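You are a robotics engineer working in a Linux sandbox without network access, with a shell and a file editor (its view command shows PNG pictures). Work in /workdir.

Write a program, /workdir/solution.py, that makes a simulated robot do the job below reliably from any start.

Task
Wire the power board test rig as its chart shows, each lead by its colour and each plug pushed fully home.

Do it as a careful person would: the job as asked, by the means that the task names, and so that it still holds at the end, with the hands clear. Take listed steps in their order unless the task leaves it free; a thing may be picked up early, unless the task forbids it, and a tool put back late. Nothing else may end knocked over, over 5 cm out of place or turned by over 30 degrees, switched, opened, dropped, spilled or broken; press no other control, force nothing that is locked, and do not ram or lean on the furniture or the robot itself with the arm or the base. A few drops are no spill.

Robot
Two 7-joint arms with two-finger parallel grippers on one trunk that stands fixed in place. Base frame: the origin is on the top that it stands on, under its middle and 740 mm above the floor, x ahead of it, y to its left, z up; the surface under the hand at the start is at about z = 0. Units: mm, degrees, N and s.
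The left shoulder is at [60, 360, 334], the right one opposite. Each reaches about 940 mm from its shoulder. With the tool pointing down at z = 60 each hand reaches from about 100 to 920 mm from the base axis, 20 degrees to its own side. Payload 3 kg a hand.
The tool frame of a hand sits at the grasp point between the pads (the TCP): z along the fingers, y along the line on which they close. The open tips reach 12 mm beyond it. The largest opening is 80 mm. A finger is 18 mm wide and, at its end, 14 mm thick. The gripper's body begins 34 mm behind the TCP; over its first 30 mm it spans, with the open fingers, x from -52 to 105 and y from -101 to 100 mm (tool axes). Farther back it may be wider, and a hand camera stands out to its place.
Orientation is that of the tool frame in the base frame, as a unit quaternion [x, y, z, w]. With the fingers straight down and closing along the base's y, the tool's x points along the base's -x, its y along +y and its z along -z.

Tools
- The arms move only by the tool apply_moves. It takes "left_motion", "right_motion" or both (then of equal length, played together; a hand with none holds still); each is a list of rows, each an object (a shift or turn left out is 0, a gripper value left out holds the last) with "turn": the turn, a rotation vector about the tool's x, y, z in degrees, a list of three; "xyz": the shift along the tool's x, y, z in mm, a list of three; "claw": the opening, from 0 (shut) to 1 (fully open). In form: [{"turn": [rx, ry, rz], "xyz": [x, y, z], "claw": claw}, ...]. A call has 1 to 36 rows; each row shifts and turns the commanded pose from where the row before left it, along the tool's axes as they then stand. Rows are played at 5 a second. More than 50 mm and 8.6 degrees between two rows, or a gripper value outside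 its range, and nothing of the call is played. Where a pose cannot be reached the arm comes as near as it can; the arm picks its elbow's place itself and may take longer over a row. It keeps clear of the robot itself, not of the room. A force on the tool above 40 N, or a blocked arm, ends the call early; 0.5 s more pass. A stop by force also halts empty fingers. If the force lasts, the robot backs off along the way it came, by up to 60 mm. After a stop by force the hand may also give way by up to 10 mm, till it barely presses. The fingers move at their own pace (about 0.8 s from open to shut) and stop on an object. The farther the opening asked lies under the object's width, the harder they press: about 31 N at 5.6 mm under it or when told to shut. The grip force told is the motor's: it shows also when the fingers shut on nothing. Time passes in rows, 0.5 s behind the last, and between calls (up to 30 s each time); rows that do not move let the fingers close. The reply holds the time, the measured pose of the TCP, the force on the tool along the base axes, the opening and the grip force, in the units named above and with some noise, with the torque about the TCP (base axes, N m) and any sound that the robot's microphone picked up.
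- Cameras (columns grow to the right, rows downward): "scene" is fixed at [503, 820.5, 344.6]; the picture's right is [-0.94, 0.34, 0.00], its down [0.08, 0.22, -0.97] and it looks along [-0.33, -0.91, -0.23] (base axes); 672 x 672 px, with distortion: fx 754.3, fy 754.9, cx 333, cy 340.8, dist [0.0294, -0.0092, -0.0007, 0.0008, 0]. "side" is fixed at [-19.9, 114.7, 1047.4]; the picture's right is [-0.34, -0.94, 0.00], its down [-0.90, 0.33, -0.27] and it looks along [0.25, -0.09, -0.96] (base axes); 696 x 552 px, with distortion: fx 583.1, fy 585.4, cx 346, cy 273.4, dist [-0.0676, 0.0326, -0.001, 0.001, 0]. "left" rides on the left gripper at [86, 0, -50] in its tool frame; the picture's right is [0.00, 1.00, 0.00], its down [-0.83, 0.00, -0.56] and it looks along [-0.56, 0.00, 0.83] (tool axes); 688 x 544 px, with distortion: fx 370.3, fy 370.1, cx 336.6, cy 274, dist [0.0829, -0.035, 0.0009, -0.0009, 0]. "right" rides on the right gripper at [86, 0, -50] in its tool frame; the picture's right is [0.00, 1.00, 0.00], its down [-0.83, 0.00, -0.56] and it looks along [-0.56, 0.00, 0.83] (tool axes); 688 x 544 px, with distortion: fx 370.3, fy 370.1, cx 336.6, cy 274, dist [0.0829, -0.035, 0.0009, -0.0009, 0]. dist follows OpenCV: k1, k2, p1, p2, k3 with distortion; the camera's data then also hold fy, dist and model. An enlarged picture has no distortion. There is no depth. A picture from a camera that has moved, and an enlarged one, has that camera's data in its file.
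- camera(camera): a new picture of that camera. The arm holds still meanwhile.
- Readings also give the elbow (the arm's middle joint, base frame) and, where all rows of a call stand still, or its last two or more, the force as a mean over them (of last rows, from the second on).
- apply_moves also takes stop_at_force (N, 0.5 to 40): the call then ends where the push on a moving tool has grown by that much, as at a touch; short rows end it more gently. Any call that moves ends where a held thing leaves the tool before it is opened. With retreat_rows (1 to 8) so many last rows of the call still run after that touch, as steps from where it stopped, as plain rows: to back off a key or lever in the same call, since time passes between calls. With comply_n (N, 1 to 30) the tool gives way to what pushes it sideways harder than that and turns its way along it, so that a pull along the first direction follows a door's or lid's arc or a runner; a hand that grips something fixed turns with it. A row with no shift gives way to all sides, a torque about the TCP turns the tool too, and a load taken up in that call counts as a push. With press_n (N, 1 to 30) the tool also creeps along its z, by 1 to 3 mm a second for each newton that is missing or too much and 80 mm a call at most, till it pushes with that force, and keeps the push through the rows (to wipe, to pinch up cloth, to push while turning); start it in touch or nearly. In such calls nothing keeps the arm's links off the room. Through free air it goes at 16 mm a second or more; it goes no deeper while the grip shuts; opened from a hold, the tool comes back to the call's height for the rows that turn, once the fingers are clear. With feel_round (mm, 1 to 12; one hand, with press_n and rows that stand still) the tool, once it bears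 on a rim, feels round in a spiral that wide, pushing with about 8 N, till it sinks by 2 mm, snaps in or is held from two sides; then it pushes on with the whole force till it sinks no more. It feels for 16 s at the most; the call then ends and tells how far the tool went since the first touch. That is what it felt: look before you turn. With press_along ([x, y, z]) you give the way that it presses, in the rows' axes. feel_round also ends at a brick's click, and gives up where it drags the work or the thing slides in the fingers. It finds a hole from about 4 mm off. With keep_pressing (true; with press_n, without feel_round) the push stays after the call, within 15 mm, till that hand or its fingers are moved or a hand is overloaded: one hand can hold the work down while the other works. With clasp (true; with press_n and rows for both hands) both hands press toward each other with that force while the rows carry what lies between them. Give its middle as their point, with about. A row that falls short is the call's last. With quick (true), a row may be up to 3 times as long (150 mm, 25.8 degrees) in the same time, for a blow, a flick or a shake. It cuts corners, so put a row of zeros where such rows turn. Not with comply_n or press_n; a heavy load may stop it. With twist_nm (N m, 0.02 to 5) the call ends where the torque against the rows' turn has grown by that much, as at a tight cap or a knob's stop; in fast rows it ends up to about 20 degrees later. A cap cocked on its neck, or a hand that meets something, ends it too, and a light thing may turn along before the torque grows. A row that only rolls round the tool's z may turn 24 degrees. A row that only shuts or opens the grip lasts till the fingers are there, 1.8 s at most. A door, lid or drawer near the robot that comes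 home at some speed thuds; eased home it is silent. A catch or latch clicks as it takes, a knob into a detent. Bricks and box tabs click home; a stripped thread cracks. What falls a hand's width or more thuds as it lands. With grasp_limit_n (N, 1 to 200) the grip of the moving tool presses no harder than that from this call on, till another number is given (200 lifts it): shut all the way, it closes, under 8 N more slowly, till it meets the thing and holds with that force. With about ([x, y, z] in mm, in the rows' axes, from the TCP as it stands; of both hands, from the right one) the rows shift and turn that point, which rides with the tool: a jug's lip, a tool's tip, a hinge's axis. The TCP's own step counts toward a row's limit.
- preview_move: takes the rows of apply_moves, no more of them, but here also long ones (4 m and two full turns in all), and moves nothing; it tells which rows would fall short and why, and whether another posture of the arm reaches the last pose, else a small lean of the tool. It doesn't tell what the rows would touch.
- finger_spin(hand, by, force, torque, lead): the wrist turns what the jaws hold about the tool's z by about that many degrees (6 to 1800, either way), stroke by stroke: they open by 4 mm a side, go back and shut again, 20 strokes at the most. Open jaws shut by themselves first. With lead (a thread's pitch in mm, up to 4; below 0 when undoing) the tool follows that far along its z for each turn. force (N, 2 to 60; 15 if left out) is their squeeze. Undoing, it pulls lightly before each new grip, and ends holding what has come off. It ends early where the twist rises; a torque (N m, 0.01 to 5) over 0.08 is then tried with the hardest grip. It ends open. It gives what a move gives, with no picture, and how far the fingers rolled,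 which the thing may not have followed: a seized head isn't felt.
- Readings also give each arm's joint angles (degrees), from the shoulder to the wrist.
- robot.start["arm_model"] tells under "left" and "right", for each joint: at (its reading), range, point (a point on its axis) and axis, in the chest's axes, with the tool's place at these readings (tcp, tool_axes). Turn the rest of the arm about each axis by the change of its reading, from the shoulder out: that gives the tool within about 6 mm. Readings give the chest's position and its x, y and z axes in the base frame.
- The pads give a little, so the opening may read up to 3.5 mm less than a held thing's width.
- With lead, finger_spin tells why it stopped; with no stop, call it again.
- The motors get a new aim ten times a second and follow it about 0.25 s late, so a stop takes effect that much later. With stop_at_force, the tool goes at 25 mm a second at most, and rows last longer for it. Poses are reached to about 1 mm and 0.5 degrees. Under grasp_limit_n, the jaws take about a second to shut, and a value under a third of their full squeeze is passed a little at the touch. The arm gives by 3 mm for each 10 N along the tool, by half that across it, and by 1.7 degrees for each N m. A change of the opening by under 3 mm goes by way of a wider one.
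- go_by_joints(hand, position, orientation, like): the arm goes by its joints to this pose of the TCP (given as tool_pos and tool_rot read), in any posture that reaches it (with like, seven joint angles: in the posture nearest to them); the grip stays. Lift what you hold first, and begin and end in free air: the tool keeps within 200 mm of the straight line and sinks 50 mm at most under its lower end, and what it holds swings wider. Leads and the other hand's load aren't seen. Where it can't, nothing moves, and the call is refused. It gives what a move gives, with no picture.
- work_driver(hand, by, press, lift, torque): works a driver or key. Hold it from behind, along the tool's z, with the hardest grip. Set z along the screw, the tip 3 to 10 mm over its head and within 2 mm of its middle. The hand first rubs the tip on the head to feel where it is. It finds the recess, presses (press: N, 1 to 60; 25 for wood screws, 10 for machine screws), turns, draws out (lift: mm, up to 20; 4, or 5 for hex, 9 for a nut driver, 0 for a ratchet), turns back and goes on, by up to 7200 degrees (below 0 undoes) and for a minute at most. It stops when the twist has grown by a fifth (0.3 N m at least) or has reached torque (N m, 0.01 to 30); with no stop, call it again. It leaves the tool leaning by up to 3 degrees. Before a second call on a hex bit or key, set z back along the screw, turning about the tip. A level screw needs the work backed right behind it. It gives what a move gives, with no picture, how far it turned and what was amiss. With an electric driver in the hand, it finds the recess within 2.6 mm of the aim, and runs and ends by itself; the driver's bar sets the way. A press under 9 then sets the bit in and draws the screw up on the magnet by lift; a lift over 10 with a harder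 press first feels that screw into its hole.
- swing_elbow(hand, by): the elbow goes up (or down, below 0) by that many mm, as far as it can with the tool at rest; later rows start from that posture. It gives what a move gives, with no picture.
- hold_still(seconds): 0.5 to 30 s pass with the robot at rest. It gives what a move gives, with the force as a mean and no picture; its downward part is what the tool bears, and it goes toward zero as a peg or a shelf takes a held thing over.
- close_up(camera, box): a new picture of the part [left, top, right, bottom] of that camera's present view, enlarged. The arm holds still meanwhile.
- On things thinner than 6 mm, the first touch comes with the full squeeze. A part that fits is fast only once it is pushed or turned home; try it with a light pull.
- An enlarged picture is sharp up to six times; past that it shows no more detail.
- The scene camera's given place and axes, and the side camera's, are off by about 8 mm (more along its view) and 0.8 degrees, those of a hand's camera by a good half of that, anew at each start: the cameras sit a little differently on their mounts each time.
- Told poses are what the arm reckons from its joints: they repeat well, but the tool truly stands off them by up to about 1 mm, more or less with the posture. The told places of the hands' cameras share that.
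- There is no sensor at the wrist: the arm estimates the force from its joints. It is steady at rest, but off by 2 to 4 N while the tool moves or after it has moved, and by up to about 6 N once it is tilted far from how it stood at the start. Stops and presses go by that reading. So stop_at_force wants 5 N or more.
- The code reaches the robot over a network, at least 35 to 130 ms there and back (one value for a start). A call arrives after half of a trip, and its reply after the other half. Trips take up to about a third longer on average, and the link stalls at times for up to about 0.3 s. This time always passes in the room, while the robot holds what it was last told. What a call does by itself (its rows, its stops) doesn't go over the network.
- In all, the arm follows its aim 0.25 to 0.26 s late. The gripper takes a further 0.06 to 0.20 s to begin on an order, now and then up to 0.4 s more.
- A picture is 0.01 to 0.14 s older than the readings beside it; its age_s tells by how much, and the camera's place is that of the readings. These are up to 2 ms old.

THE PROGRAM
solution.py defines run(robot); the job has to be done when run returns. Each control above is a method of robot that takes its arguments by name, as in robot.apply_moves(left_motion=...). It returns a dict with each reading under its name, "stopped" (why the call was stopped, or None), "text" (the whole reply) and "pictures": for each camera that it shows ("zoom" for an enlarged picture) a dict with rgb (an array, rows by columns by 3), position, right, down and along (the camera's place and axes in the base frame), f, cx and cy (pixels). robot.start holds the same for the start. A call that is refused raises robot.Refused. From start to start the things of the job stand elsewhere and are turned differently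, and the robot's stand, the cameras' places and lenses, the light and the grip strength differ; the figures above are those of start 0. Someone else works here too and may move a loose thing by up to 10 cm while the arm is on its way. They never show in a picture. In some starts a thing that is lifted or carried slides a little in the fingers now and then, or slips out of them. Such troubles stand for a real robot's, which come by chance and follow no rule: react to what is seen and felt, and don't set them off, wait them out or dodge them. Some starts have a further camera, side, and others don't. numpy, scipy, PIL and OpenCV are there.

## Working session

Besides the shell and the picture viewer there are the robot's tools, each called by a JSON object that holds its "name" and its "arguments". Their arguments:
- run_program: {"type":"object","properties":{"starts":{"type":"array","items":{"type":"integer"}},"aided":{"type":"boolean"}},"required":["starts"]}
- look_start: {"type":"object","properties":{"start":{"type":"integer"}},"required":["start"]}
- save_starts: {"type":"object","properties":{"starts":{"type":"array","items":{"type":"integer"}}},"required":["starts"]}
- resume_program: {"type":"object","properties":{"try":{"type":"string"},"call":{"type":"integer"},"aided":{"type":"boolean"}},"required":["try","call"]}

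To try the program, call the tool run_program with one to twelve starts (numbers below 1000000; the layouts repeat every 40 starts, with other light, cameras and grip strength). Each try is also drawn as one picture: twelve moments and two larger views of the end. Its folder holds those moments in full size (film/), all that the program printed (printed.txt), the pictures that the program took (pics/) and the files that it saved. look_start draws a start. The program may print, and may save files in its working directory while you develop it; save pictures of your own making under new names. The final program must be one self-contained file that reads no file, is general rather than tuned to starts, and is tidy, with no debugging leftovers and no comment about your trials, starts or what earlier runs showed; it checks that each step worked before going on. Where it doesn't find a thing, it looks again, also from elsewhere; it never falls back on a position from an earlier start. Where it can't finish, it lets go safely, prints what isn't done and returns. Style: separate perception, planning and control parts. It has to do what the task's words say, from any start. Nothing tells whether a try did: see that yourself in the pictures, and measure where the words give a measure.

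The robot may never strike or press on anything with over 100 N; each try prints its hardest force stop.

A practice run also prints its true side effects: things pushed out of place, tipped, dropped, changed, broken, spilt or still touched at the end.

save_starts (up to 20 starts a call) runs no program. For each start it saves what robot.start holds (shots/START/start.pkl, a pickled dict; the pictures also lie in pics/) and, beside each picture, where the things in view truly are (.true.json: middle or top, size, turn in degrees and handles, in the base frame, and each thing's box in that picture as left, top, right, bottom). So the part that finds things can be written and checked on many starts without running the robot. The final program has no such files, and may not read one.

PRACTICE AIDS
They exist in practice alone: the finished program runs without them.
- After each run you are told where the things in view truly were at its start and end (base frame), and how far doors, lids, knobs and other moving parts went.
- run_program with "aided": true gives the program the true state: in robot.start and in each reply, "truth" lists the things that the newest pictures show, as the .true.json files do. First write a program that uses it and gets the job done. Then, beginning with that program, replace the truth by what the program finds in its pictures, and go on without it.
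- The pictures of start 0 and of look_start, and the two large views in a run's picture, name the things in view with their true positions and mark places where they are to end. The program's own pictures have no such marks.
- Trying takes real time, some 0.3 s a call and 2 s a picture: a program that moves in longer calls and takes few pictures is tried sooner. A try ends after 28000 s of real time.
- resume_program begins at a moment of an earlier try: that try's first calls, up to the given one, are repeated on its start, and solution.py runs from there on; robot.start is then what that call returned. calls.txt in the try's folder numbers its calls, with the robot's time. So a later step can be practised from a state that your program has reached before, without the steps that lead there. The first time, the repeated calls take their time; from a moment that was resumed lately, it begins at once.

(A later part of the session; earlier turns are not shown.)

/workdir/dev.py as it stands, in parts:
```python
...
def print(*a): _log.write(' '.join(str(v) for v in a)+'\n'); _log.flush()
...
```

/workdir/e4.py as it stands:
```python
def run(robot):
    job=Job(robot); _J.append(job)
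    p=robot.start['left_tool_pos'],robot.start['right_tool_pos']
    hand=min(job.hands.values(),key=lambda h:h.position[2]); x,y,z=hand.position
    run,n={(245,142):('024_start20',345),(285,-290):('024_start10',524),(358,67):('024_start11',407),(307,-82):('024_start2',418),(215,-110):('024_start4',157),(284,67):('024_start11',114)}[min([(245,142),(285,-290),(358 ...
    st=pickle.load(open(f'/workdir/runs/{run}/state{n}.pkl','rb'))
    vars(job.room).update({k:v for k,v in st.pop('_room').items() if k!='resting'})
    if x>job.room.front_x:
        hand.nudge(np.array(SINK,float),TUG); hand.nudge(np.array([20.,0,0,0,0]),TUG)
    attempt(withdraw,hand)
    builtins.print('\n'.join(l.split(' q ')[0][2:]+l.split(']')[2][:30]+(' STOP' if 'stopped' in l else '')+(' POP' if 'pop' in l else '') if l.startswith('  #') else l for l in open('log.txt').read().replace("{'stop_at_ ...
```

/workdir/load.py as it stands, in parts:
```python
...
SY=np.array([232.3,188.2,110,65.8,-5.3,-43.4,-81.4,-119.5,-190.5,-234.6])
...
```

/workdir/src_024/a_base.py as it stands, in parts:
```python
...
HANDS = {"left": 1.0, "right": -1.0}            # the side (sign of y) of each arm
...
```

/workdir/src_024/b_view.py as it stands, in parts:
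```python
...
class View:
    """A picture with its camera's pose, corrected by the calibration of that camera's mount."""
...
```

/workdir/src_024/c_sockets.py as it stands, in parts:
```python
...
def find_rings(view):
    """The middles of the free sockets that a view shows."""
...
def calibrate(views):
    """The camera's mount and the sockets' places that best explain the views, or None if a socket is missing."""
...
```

View /workdir/v/a.png

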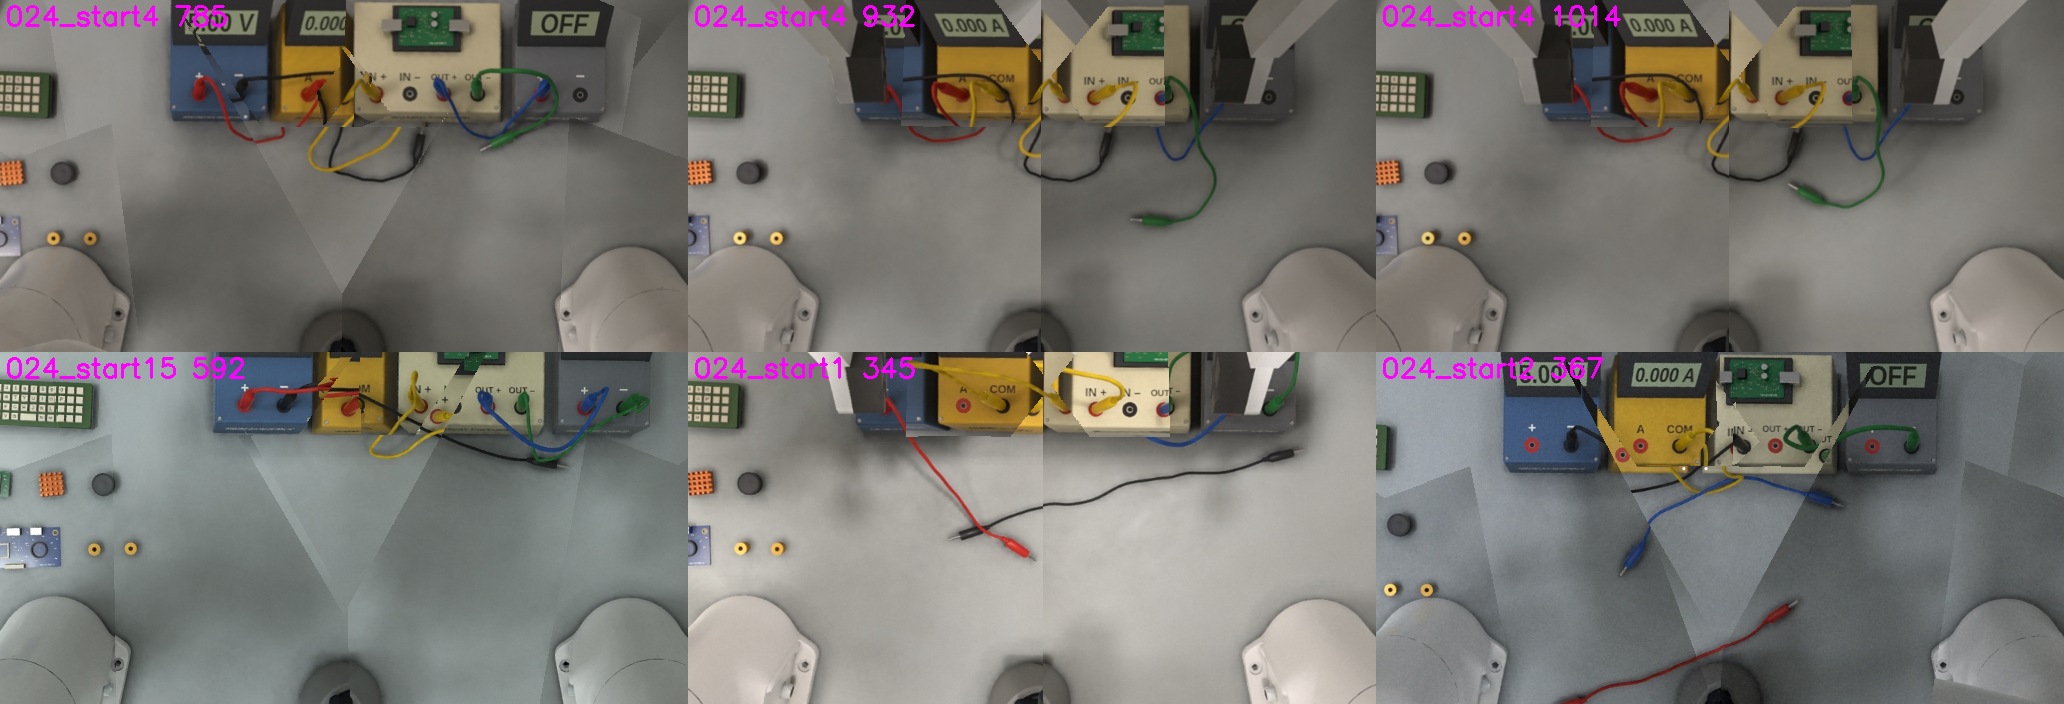

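```bash
cd /workdir && f(){ awk -v a=$2 -v b=$3 '/^  #/{n=substr($1,2)+0} n>=a&&n<=b' runs/024_start$1/log.txt | grep -v urg | sed "s/  */ /g; s/stopped in row \([0-9]*\).*/STOP\1/; s/{'stop_at_force'://; s/ t [0-9.]*$//; s/apply //; s/\.[0-9]\([],]\)/\1/g" | cut -c1-150; }; echo 1; grep '^DO\|SETB' runs/024_start1/log.txt | sed 's/  */ /g' | cut -c1-130 | tail -n +10; f 1 336 345; f 1 506 514; echo 4; f 4 184 187; f 4 251 258; echo 10; f 10 115 119; f 10 212 216
```

```text
1
DO 322 red plug left m 0.75/0.75 plug [187. 16.] s 2 at [201. 33. 13. 50. 0.] to [289. 60. 71. 180. -10.]
SETBACK 345 plug_in>stand_upright the left hand fell short of its aim
DO 357 red drag left m 0.85/0.85 plug [190. 7.] s None at [197. 19. 12. 60. 0.] to [239. 54. 18. 60. 0.]
DO 380 red plug left m 0.60/0.77 plug [239. 28.] s 2 at [235. 50. 13. 100. 0.] to [289. 60. 71. 180. -10.]
DO 430 black drag left m 0.25/0.25 plug [ 311. -329.] s None at [ 274. -135. 12. 315. 0.] to [137. -85. 18. 315. 0.]
DO 455 black plug left m 0.88/0.74 plug [ 279. -218.] s 5 at [ 262. -204. 13. 140. 0.] to [287. -93. 71. 180. -10.]
DO 489 black plug right m 0.94/0.75 plug [203. 116.] s 1 at [ 199. 94. 13. -100. 0.] to [ 289. 139. 71. -180. -10.]
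SETBACK 514 plug_in>find_hole the right hand was stopped in row 8 (right hand): the force on the tool changed by as much as was as
DO 524 black drag right m 0.96/0.96 plug [193. 109.] s None at [190. 95. 12. 80. 0.] to [220. 95. 18. 80. 0.]
DO 549 black plug right m 0.95/0.76 plug [231. 110.] s 1 at [ 224. 89. 13. -110. 0.] to [ 289. 139. 71. -180. -10.]
SETBACK 574 plug_in>find_hole the right hand was stopped in row 11 (right hand): the force on the tool changed by as much as was a
DO 584 black drag right m 0.85/0.85 plug [209. 107.] s None at [188. 59. 14. 80. 15.] to [218. 59. 20. 80. 15.]
DO 609 black plug left m 0.50/0.54 plug [238. 110.] s 1 at [ 229. 88. 15. -110. 10.] to [ 291. 139. 79. -180. -10.]
SETBACK 635 plug_in>find_hole the left hand was stopped in row 10 (left hand): the force on the tool changed by as much as was ask
DO 646 black drag left m 0.96/0.96 plug [232. 102.] s None at [226. 90. 12. 60. 0.] to [248. 109. 18. 60. 0.]
DO 669 black plug right m 0.96/0.77 plug [259. 118.] s 1 at [ 248. 99. 13. -120. 0.] to [ 289. 139. 71. -180. -10.]
SETBACK 694 plug_in>find_hole the right hand was stopped in row 10 (right hand): the force on the tool changed by as much as was a
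DO 704 black rake right m 0.96/0.96 plug [246. 109.] s None at [264. 98. 13. 180. 0.] to [236. 98. 13. 180. 0.]
DO 725 black plug left m 0.50/0.57 plug [224. 119.] s 1 at [ 216. 96. 15. -110. 10.] to [ 291. 139. 79. -180. -10.]
SETBACK 739 plug_in>carry there is no way to the socket from here
DO 750 black drag right m 0.96/0.96 plug [225. 117.] s None at [220. 103. 12. 70. 0.] to [250. 103. 18. 70. 0.]
DO 775 black plug left m 0.51/0.65 plug [254. 115.] s 1 at [ 242. 95. 15. -120. 10.] to [ 291. 139. 79. -180. -10.]
 #336 l 4  18.0} [290, 59, 36] q [-25 42 60 149 -63 34 91] F [0, 0, 0] w 10.5
 #337 l 17  5} [300, 60, 36] q [-26 42 60 148 -63 35 90] F [0, 1, -0] w 10.5 STOP10
slid 2.0
 #338 l 2 {'grasp_limit_n': 10.0} [300, 60, 36] q [-26 42 60 148 -63 35 90] F [0, 1, -0] w 11.2
 #339 l 34 [332, 58, 75] q [-33 42 69 145 -53 44 80] F [-17, -9, -16] w 11.2
 #340 l 3  18.0} [321, 57, 86] q [-34 42 72 145 -49 48 76] F [-4, -5, -10] w 11.2 STOP3
 #341 l 3  18.0} [293, 58, 73] q [-33 38 70 151 -56 37 87] F [2, -0, -1] w 11.2
 #342 l 6  18.0} [265, 52, 68] q [-29 41 72 151 -65 43 61] F [2, 3, 0] w 11.2
 #343 l 8  18.0} [231, 40, 65] q [-27 45 74 153 -76 46 21] F [1, 3, 2] w 11.2
 #344 l 6  18.0} [205, 33, 63] q [-26 48 74 155 -82 46 -12] F [2, 2, -0] w 11.2
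 #345 l 12  6} [205, 31, 41] q [-22 50 68 153 -87 45 -10] F [2, 0, 0] w 11.2 STOP7
SETBACK 345 plug_in>stand_upright the left hand fell short of its aim
CHECKPOINT 345 [0, 3, 4, 6, 7, 8, 9] t 708.0 cpu 23
 #506 r 34 [340, 138, 79] q [ 75 31 -16 117 26 42 40] F [-2, 1, -1] w 11.2
 #507 r 2 {'grasp_limit_n': 200.0} [341, 138, 79] q [ 75 30 -16 117 26 42 40] F [-3, 1, -1] w 10.5
 #508 r 10  18.0} [345, 137, 95] q [ 74 29 -16 115 25 46 40] F [-4, -1, -9] w 10.5 STOP8
insert [-19.6 -1.9 19] fail
 #509 r 2  18.0} [339, 136, 100] q [ 74 28 -16 116 25 46 40] F [-3, 0, -16] w 10.5
 #510 r 4  18.0} [293, 141, 74] q [ 78 28 -14 122 26 37 44] F [2, -1, 0] w 10.5
 #511 r 4  18.0} [261, 125, 68] q [ 79 26 -12 127 17 34 30] F [1, -0, 0] w 10.5
 #512 r 5  18.0} [223, 108, 64] q [ 80 22 -8 135 10 26 8] F [0, -1, -0] w 10.5
 #513 r 4  18.0} [195, 94, 63] q [ 78 19 -4 141 4 20 -7] F [1, 0, 0] w 10.5
 #514 r 12  6} [195, 94, 45] q [ 78 22 -4 141 4 17 -8] F [2, -2, 1] w 10.5 STOP7
SETBACK 514 plug_in>find_hole the right hand was STOP8
CHECKPOINT 514 [0, 2, 3, 4, 5, 6, 7, 8, 9] t 1058.9 cpu 41
4
 #184 r 6  14} [161, 49, 14] q [ 56 25 18 148 16 9 -108] F [-0, 0, 0] w 16.7
 #185 r 2 {'grasp_limit_n': 200.0} [161, 49, 14] q [ 55 25 18 148 16 9 -108] F [-0, -0, 0] w 10.6
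 #186 r 5  18.0} [161, 49, 64] q [ 53 15 21 151 17 16 -107] F [0, -0, -0] w 10.6
 #187 r 12  18.0} [170, -43, 98] q [ 54 -3 19 167 23 17 -98] F [4, 6, -3] w 10.6 STOP12
 #251 r 17  5} [244, -126, 41] q [ 74 10 -21 162 42 26 11] F [-2, 6, 3] w 10.6 STOP5
 #252 r 15  5} [249, -126, 41] q [ 74 10 -21 162 41 26 11] F [-4, 4, 3] w 10.6 STOP7
slid 3.6
 #253 r 2 {'grasp_limit_n': 10.0} [249, -127, 40] q [ 73 10 -21 162 42 26 10] F [-4, 8, 4] w 11.0
 #254 r 36 [282, -129, 75] q [ 72 3 -26 163 20 26 24] F [-17, 22, -15] w 11.2
 #255 r 3  18.0} [275, -128, 87] q [ 72 0 -26 163 18 29 24] F [-8, 11, -12] w 11.2 STOP3
 #256 r 3  18.0} [245, -130, 75] q [ 73 1 -24 165 30 30 21] F [1, 7, -1] w 11.2
 #257 r 6  18.0} [214, -113, 69] q [ 76 2 -19 164 13 31 6] F [1, -1, 0] w 11.2
 #258 r 8  18.0} [194, -87, 66] q [ 78 3 -14 165 -12 24 -16] F [6, -1, -1] w 11.2
10
 #115 r 6  18.0} [264, -98, 67] q [-46 -26 110 156 45 37 -40] F [0, -0, 1] w 10.5
 #116 r 7  18.0} [264, -166, 70] q [-46 -25 100 162 51 44 -21] F [0, -0, 0] w 10.5
 #117 r 6  18.0} [277, -189, 70] q [-52 -26 99 162 51 47 -16] F [2, 9, -2] w 10.5 STOP4
 #118 r 2  18.0} [265, -169, 71] q [-44 -24 98 164 52 41 -21] F [2, 0, 0] w 10.5
 #119 r 5  18.0} [264, -97, 67] q [-47 -26 110 156 44 37 -39] F [0, -1, 1] w 10.5
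 #212 r 7  18.0} [265, -65, 67] q [ 24 10 29 155 -29 29 -15] F [0, -1, -0] w 10.5
 #213 r 9  18.0} [265, -154, 69] q [ 18 2 26 164 0 31 4] F [1, -0, 0] w 10.5
 #214 r 7  18.0} [282, -191, 70] q [ 13 2 22 164 8 34 11] F [1, 8, -3] w 10.5 STOP6
 #215 r 4  18.0} [265, -155, 70] q [ 18 2 26 165 1 30 4] F [1, -1, 0] w 10.5
 #216 r 8  18.0} [265, -66, 67] q [ 25 10 29 155 -29 29 -16] F [0, -0, 0] w 10.5
```

```bash
cd /workdir && cat > rg.py <<'E'
from load import *
import re
def rigviews(d):
    out=[]
    for l in open(d+'/log.txt'):
        if l.startswith('CHECKPOINT'): break
        m=re.match(r'  #(\d+) camera (left|right)',l)
        if m: out.append((m[2],pickle.load(open(f'{d}/p{m[1]}.pkl','rb'))['pictures'][m[2]]))
    return out
if __name__=='__main__':
  for d in sorted(glob.glob('runs/02[234]_*')):
    V=rigviews(d); s=d[5:]+' '+' '.join(str(len(find_rings(View(p)))) for h,p in V)
    C={}
    for h in HANDS:
        W=[View(p) for g,p in V if g==h]; W=W[-4:] if h=='left' else W[:-1]
        if len(W)>=4: C[h]=calibrate(W)
    if all(C.values()) and len(C)==2:
        a,b=C['left'][1],C['right'][1]; s+='  diff %s  spacing err %.2f %.2f'%(np.abs(a-b).max(0).round(1),*[np.ptp(c[:,1]-SY) for c in (a,b)])
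    else: s+=' '+str({h:(c and round(np.ptp(c[1][:,1]-SY),2)) for h,c in C.items()})
    print(s)
E
python3 rg.py
```

```text
022_start6  {}
023_start0 10 9 10 9 10 9 10 9 10 10  diff [6.  1.  0.4]  spacing err 0.16 1.80
023_start1 10 10 10 9 10 {'left': np.float64(1.17)}
023_start10 10 9 10 9 10 {'left': np.float64(0.53)}
023_start12 10 9 10 10 10 10 10 9 10 10  diff [1.2 0.7 0.2]  spacing err 0.64 0.51
023_start2 10 9 10 10 10 {'left': np.float64(1.37)}
023_start3 10 10 10 9 10 9 10 9 10 10  diff [4.  0.7 0.7]  spacing err 0.26 0.39
023_start4 10 10 10 9 10 {'left': np.float64(2.61)}
023_start5 10 10 9 9 10 10 10 10 {'left': np.float64(2.31)}
023_start7 10 10 10 9 10 10 10 9 10 10  diff [2.3 0.7 0.5]  spacing err 0.73 0.35
023_start8 10 10 10 9 10 9 10 9 10 10  diff [1.9 1.6 0.4]  spacing err 0.40 0.48
024_start1 10 10 10 9 10 10 10 10 10 10  diff [2.  2.  0.6]  spacing err 0.37 0.77
024_start10 10 9 10 9 10 9 10 9 10 10  diff [3.3 0.9 1.8]  spacing err 0.42 1.49
024_start11 10 10 10 9 10 10 10 9 10 10  diff [1.9 0.3 0.6]  spacing err 0.81 0.51
024_start15 10 10 10 9 10 9 10 9 10 10  diff [2.8 1.  0.8]  spacing err 0.24 1.13
024_start19 7 8 7 7 {'left': None}
024_start2 10 9 10 10 10 9 10 9 10 10  diff [2.5 1.7 0.9]  spacing err 1.79 0.65
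024_start20 10 10 10 9 10 9 10 9 10 10  diff [0.7 1.2 0.4]  spacing err 0.87 0.71
024_start27 10 9 10 9 10 10 10 10 10 10  diff [4.2 0.8 1. ]  spacing err 0.81 1.23
024_start4 10 10 10 9 10 10 10 9 10 10  diff [2.2 1.2 1.3]  spacing err 0.23 1.10
024_start5 9 9 8 8 {'left': np.float64(3.85)}
```

```bash
cd /workdir && ls && wc -l src/*.py && cat mk.sh e2.py dev.py
```

```text
cl.py
dev.py
ds.py
e1.py
e2.py
e3.py
e4.py
ed1.py
ed2.py
ed3.py
ed4.py
ed5.py
ed6.py
ft.py
geo.py
kin.py
lg.sh
load.py
mem.txt
mk.sh
mont.py
pics
rg.py
runs
shots
sn.py
snap.py
solution.py
sp.py
src
src_019
src_024
start0
sub.py
sv.py
t.py
t2.py
t3.py
t4.py
t5.py
t6.py
t7.py
t8.py
t9.py
tr.py
truth.py
v
vw.py
xlib.py
zh.py
   66 src/a_base.py
   88 src/b_view.py
   99 src/c_sockets.py
   47 src/d_things.py
  213 src/e_leads.py
  200 src/g_arm.py
  132 src/h_routes.py
  201 src/i_plans.py
  112 src/j_shifts.py
  189 src/k_choice.py
  140 src/m_control.py
  246 src/n_skills.py
  175 src/p_job.py
 1908 total
#!/bin/bash
# mk.sh experiment.py [run call]
cd /workdir; cat src/[a-z]_*.py dev.py > solution.py
if [ -n "$2" ]; then echo "RESUME=('$2',$3)" >> solution.py; else echo "RESUME=None" >> solution.py; fi
cat $1 >> solution.py; python3 -c "import ast;ast.parse(open('solution.py').read())"; python3 -m pyflakes solution.py 2>/dev/null | head
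MOST_ROUNDS=40

# ---- development only
import builtins, pickle, time as _time, os, traceback
np.set_printoptions(precision=1, suppress=True, linewidth=200)
_log=open('log.txt','a')
def print(*a): _log.write(' '.join(str(v) for v in a)+'\n'); _log.flush()
_G=globals(); _J=[]
def wrap(owner,name):
    def deco(f):
        old=getattr(owner,name) if owner else _G[name]
        new=lambda *a,**k: f(old,*a,**k)
        if owner: setattr(owner,name,new)
        else: _G[name]=new
    return deco
@wrap(Arm,'__init__')
def _(old,self,name,st):
    old(self,name,st if 'arm_model' in st else pickle.load(open('/workdir/shots/0/start.pkl','rb')))
@wrap(Link,'call')
def _(old,self,control,**k):
    self.n=getattr(self,'n',0)+1
    o=old(self,control,**k)
    h=k.get('hand') or k.get('camera') or ('left' if 'left_motion' in k else 'right')
    if control in('camera','close_up'):
        pickle.dump({a:b for a,b in o.items() if a in('pictures','truth')},open('p%d.pkl'%self.n,'wb'))
        print('  #%d'%self.n,control,h); return o
    ex={a:b for a,b in k.items() if a in('stop_at_force','press_n','feel_round','grasp_limit_n')}
    print('  #%d'%self.n,control[:5],h[0],len(k.get(h+'_motion',[])),ex or '',o[h+'_tool_pos'],'q',np.round(o[h+'_joint angles']).astype(int),'F',o[h+'_ft_force'],'w',o[h+'_opening'],o.get('heard',''),(o['stopped'] or '')[:90],'t',o['clock'])
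    if o.get('heard') and 'snap' not in str(o['heard']): print('HEARD',self.n,o['heard'])
    if o['stopped'] and 'stop_at_force' not in k and 'press_n' not in k: print('STOP',self.n,o['stopped'][:100])
    return o
@wrap(None,'attempt')
def _(old,step,*a):
    try: return step(*a)
    except Setback as e:
        tb=[f.name for f in traceback.extract_tb(e.__traceback__) if f.name not in('_','<lambda>','next_round','carry_out','follow')]
        print('SETBACK',_J[0].link.n,'>'.join(tb),e)
def true_plugs(o,c):
    T=o.get('truth',[]); T=T if isinstance(T,list) else T['things']
    return [t for t in T if t['name']==c+' banana plug']
@wrap(None,'fit_plug')
def _(old,sights,colour,guess):
    plug,q=old(sights,colour,guess); T=true_plugs(_J[0].link.readings,colour); e=''
    if T:
        t=min(T,key=lambda t:np.linalg.norm(t['centre']-plug.point(7))); e=plug.point(7)-t['centre'],round(float((bearing(plug.direction)-t['yaw'])%180-90),1),t['tilt']
    print('fit',plug.front,plug.direction*100,'%.2f'%q,e); return plug,q
@wrap(None,'fit_rod')
def _(old,sights,colour,guess):
    r,q=old(sights,colour,guess); print('rod',r.middle,int(r.heading),r.middle-guess.middle,'%.2f'%q); return r,q
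@wrap(None,'touch_wall')
def _(old,hand,held,wall):
    h=old(hand,held,wall); print('slid %.1f'%((h.front-held.front)@held.direction)); return h
@wrap(None,'find_hole')
def _(old,hand,held,socket):
    seated=seated_key(held,socket,hand.key[3]); r='fail'
    try: r=old(hand,held,socket); return r
    finally: print('insert',hand.position-seated[:3],r)
@wrap(None,'push_home')
def _(old,hand,socket):
    r=old(hand,socket); print('push',hand.position-socket-28*UP,hand.opening,r); return r
@wrap(None,'collar_shows')
def _(old,view,socket):
    r=old(view,socket); pickle.dump((vars(view),socket),open('c%d.pkl'%_J[0].link.n,'wb')); print('collar',_J[0].link.n,socket.round(),r); return r
@wrap(Hand,'has_room')
def _(old,self,*route):
    r=old(self,*route)
    if not r: print('noroom',route[1].round(),self.room.resting[self.name].round())
    return r
def dev_errand(e):
    return e and f"{e.kind} {e.plan.hand} m {e.merit:.2f}/{e.plan.merit:.2f} plug {e.plug.front[:2].round()} s {e.socket} at {e.plan.approach[-1].round()} to {e.plan.onward[-1].round()}"
@wrap(Chooser,'errand_for')
def _(old,self,colour):
    e=old(self,colour); print(colour,'urg %.2f'%self.urgency(colour),[(p.front[:2].round().tolist(),int(bearing(p.direction))) for p in self.loose[colour]],dev_errand(e)); return e
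@wrap(Job,'carry_out')
def _(old,self,errand):
    print('DO',self.link.n,errand.colour,dev_errand(errand)); return old(self,errand)
@wrap(Job,'next_round')
def _(old,job):
    st={k:v for k,v in vars(job).items() if k not in('link','room','hands')}
    st['_hands']={h:{k:v for k,v in vars(hand).items() if k not in('link','room','arm')} for h,hand in job.hands.items()}
    st['_room']={k:v for k,v in vars(job.room).items() if k not in('arms',)}
    st['progress']=vars(job.progress)
    pickle.dump(st,open('state%d.pkl'%job.link.n,'wb')); print('CHECKPOINT',job.link.n,sorted(job.progress.seated),'t',job.link.readings['clock'],'cpu %.0f'%_time.process_time())
    return old(job)
@wrap(Job,'get_ready')
def _(old,job):
    _J.append(job)
    if not RESUME: return old(job)
    run,n=RESUME
    st=pickle.load(open(f'/workdir/runs/{run}/state{n}.pkl','rb')); job.link.n=n
    for h,v in st.pop('_hands').items(): vars(job.hands[h]).update(v)
    vars(job.room).update({k:v for k,v in st.pop('_room').items() if k!='resting'}); job.progress=Progress(None,None); vars(job.progress).update(st.pop('progress')); vars(job).update(st)
@wrap(None,'run')
def _(old,robot):
    try: old(robot)
    except Exception: print(traceback.format_exc()); builtins.print('EXC',traceback.format_exc().splitlines()[-1])
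```

```bash
cd /workdir && cat src/a_base.py src/b_view.py src/c_sockets.py
```

```text
"""Wires the power board test rig as its chart shows.

Lengths are in mm and angles in degrees; places are in the robot's base frame.
Parts: geometry, perception, planning, control, and the job itself.
"""
from collections import Counter
from dataclasses import dataclass, replace
from functools import reduce
from itertools import groupby

import cv2
import numpy as np
from scipy import ndimage
from scipy.optimize import least_squares, minimize
from scipy.spatial.transform import Rotation

# ======================================================================================
# Geometry
# ======================================================================================

X_AXIS, Y_AXIS, UP = np.eye(3)
HANDS = {"left": 1.0, "right": -1.0}            # the side (sign of y) of each arm

# The hand camera in the tool frame; its axes are the columns right, down, along.
CAMERA_AT = np.array([86.0, 0.0, -50.0])
CAMERA_AXES = np.array([[0.0, -0.8265, -0.563], [1.0, 0.0, 0.0], [0.0, -0.563, 0.8265]])

# Sizes of the work.
SOCKET_COUNT = 10
PANEL_Z = 42.3                                  # height of the instruments' socket panels
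WALL_TO_SOCKET = 19.5                           # from an instrument's front to its sockets
RING_RADIUS = 8.5                               # the coloured ring round a socket
PLUG_RADIUS, BARREL_LENGTH = 5.5, 30.0          # a plug's coloured barrel
PIN_RADIUS, PIN_LENGTH = 2.0, 16.0
CABLE_RADIUS = 2.2
ARCH_TOP = 190.0                                # how high the cable of a plugged lead may stand
BARREL_WIDTHS, CABLE_WIDTHS = (8.5, 12.8), (0.7, 8.0)       # what the opening reads on them


def other_hand(name):
    return "left" if name == "right" else "right"


def unit(v):
    v = np.asarray(v, float)
    return v / np.maximum(np.linalg.norm(v, axis=-1, keepdims=True), 1e-12)


def axes_from(z, x):
    """A frame with the given z axis and with its x axis as near to x as can be."""
    z = unit(z)
    x = unit(x - z * np.dot(x, z))
    return np.column_stack([x, np.cross(z, x), z])


def compass(degrees):
    angle = np.radians(degrees)
    return np.stack([np.cos(angle), np.sin(angle), 0 * angle], -1)


def bearing(vector):
    return np.degrees(np.arctan2(vector[..., 1], vector[..., 0]))


def wrapped(degrees):
    return (degrees + 180) % 360 - 180


# ======================================================================================
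# Perception
# ======================================================================================

class View:
    """A picture with its camera's pose, corrected by the calibration of that camera's mount."""

    def __init__(self, picture, mount=np.zeros(6)):
        self.image = np.asarray(picture["rgb"], np.float32)
        self.focal = np.array([picture["f"], picture.get("fy", picture["f"])], float)
        self.centre = np.array([picture["cx"], picture["cy"]], float)
        self.dist = np.asarray(picture.get("dist", np.zeros(5)), float)
        self.told_position = np.asarray(picture["position"], float)
        self.told_axes = Rotation.from_matrix(
            np.column_stack([picture["right"], picture["down"], picture["along"]])).as_matrix()
        self.set_mount(mount)

    def set_mount(self, mount):
        """mount: the camera's shift (mm) and turn (degrees) from its told pose, in its own axes."""
        self.position = self.told_position + self.told_axes @ mount[:3]
        self.axes = self.told_axes @ Rotation.from_rotvec(np.radians(mount[3:])).as_matrix()

    def project(self, points):
        """Pixels of points; those behind the camera fall far outside the picture."""
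        local = (np.asarray(points, float) - self.position) @ self.axes
        depth = np.maximum(local[..., 2], 1e-3)
        x, y = local[..., 0] / depth, local[..., 1] / depth
        k1, k2, p1, p2, k3 = self.dist
        r2 = np.minimum(x * x + y * y, 2.0)
        gain = 1 + r2 * (k1 + r2 * (k2 + r2 * k3))
        u = x * gain + 2 * p1 * x * y + p2 * (r2 + 2 * x * x)
        v = y * gain + p1 * (r2 + 2 * y * y) + 2 * p2 * x * y
        return np.clip(np.stack([u, v], -1) * self.focal + self.centre, -2e4, 2e4)

    def rays(self, pixels):
        pixels = np.asarray(pixels, float)
        matrix = np.array([[self.focal[0], 0, self.centre[0]], [0, self.focal[1], self.centre[1]], [0, 0, 1]])
        flat = cv2.undistortPoints(pixels.reshape(-1, 1, 2), matrix, self.dist).reshape(pixels.shape)
        return unit(np.concatenate([flat, np.ones_like(flat[..., :1])], -1) @ self.axes.T)

    def on_level(self, pixels, z):
        rays = self.rays(pixels)
        return self.position + rays * (z - self.position[2]) / rays[..., 2:]

    def shows(self, points, border=2):
        pixels = self.project(points)
        size = np.array(self.image.shape[1::-1]) - 1
        return np.all((pixels >= border) & (pixels <= size - border), -1)

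    def sample(self, points, image=None):
        """The picture, or an image made from it, at a two-dimensional array of points."""
        pixels = self.project(points).astype(np.float32)
        return cv2.remap(self.image if image is None else image, pixels[..., 0], pixels[..., 1], cv2.INTER_LINEAR,
                         borderMode=cv2.BORDER_REPLICATE)

    def behind_fingers(self, points):
        """Which points the hand's own fingers hide, when these are no more than a third open."""
        corners = np.array([(x, side * y, z) for x in (-13, 13) for side in (-1, 1) for y, z in ((29, 15), (42, -25))])
        pixels = self.project(self.told_position + (corners - CAMERA_AT) @ CAMERA_AXES @ self.told_axes.T)
        mask = np.zeros(self.image.shape[:2], np.float32)
        cv2.fillConvexPoly(mask, cv2.convexHull(pixels.astype(np.int32)), 1.0)
        return self.sample(points, mask) > 0


def level_grid(x_range, y_range, z, step):
    x, y = np.meshgrid(np.arange(*x_range, step), np.arange(*y_range, step), indexing="ij")
    return np.stack([x, y, np.full_like(x, z)], -1)


def circle_directions(count):
    angles = np.arange(count) * 2 * np.pi / count
    return np.stack([np.cos(angles), np.sin(angles), np.zeros(count)], -1)


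def peaks(score, spacing, least):
    """Indices of the local maxima over least, the best first."""
    found = np.argwhere((score == ndimage.maximum_filter(score, spacing)) & (score > least))
    return found[np.argsort(-score[tuple(found.T)])]


def peak_positions(profiles):
    """Where each row is greatest, between its samples."""
    best = np.clip(profiles.argmax(1), 1, profiles.shape[1] - 2)
    before, at, after = (profiles[np.arange(len(best)), best + k] for k in (-1, 0, 1))
    return best + np.clip(0.5 * (before - after) / np.minimum(before - 2 * at + after, -1e-9), -1, 1)


# ---- Sockets -------------------------------------------------------------------------

def disc_contrast(flat, radius, gap):
    """How clearly a disc of that radius (pixels) stands out all round, at each pixel."""
    steps = []
    for direction in circle_directions(12)[:, :2]:
        inner, outer = (np.roll(flat, -np.round(direction * r).astype(int), (0, 1))
                        for r in (radius - gap, radius + gap))
        steps.append(outer - inner)
    steps = np.array(steps)
    return np.sort(np.sum(steps * unit(steps.mean(0)), -1), 0)[1]


def fit_ring(view, guess):
    """The middle of the socket ring near guess and the share of its rim seen, or None."""
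    directions = circle_directions(48)
    middle = np.array(guess, float)
    radius = RING_RADIUS
    for reach in (3.5, 2.0):
        radii = np.arange(radius - reach, radius + reach + 0.01, 0.125)
        points = middle + directions[:, None] * radii[:, None]
        colours = view.sample(points)
        across = unit(np.median(colours[:, -1] - colours[:, 0], 0))
        slope = ndimage.gaussian_filter1d(colours @ across, 3, axis=1, order=1, mode="nearest")
        rim = np.interp(peak_positions(slope), np.arange(len(radii)), radii)
        usable = view.shows(points[:, -1]) & (slope.max(1) > 0.3 * np.median(slope.max(1)))
        design = np.column_stack([directions[:, :2], np.ones(len(rim))])
        good = usable
        for tolerance in (1.5, 0.8, 0.5, 0.35):
            if good.sum() < 16:
                return None
            fit = np.linalg.lstsq(design[good], rim[good], rcond=None)[0]
            good = usable & (np.abs(design @ fit - rim) < tolerance)
        middle[:2] += fit[:2]
        radius = fit[2]
    return (middle, good.mean()) if abs(radius - RING_RADIUS) < 1.0 else None


def find_rings(view):
    """The middles of the free sockets that a view shows."""
    grid = level_grid((220.0, 480.0), (-480.0, 480.0), PANEL_Z, 0.8)
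    flat = np.sqrt(cv2.GaussianBlur(view.sample(grid), (0, 0), 1.0))
    score = disc_contrast(flat, RING_RADIUS / 0.8, 2.4) * view.shows(grid, 12)
    rings = []
    for index in peaks(score, 15, 0.5)[:30]:
        ring = fit_ring(view, grid[tuple(index)])
        if ring and ring[1] > 0.75:
            rings.append(ring[0])
    rings = np.reshape(rings, (-1, 3))
    return rings[largest_row(rings)]


def largest_row(points):
    """Which points lie on the fullest straight row that runs across in front of the robot."""
    best = np.zeros(len(points), bool)
    for point in points:
        for slope in np.linspace(-0.2, 0.2, 21):
            near = np.abs(points[:, 0] - point[0] - slope * (points[:, 1] - point[1])) < 6
            if near.sum() > best.sum():
                best = near
    return best & (best.sum() > 2)


def group_sightings(views):
    """For each socket, from left to right, its (view, pixel) in the views that show it."""
    groups = []
    for view in views:
        rings = find_rings(view)
        for ring in rings:
            near = [g for g in groups if np.linalg.norm(np.mean(g["places"], 0) - ring) < 17]
            if not near:
                groups.append({"places": [], "seen": []})
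                near = groups[-1:]
            near[0]["places"].append(ring)
            near[0]["seen"].append((view, view.project(ring)))
    groups = [g for g in groups if len(g["seen"]) >= 2]
    groups.sort(key=lambda g: -g["places"][0][1])
    return [g["seen"] for g in groups]


def calibrate(views):
    """The camera's mount and the sockets' places that best explain the views, or None if a socket is missing."""
    sightings = group_sightings(views)
    if len(sightings) != SOCKET_COUNT:
        return None

    def misfit(unknowns):
        mount, sockets = unknowns[:6], unknowns[6:].reshape(-1, 3)
        for view in views:
            view.set_mount(mount)
        errors = [view.project(socket) - pixel for socket, seen in zip(sockets, sightings) for view, pixel in seen]
        return np.concatenate([*errors, (sockets[:, 2] - PANEL_Z) * 0.3, mount * 0.02])

    guess = [np.mean([view.on_level(pixel, PANEL_Z) for view, pixel in seen], 0) for seen in sightings]
    fit = least_squares(misfit, np.concatenate([np.zeros(6), *guess]), loss="soft_l1", f_scale=0.4)
    if np.median(np.abs(misfit(fit.x))) > 0.6:
        return None
    return fit.x[:6], fit.x[6:].reshape(-1, 3)
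```

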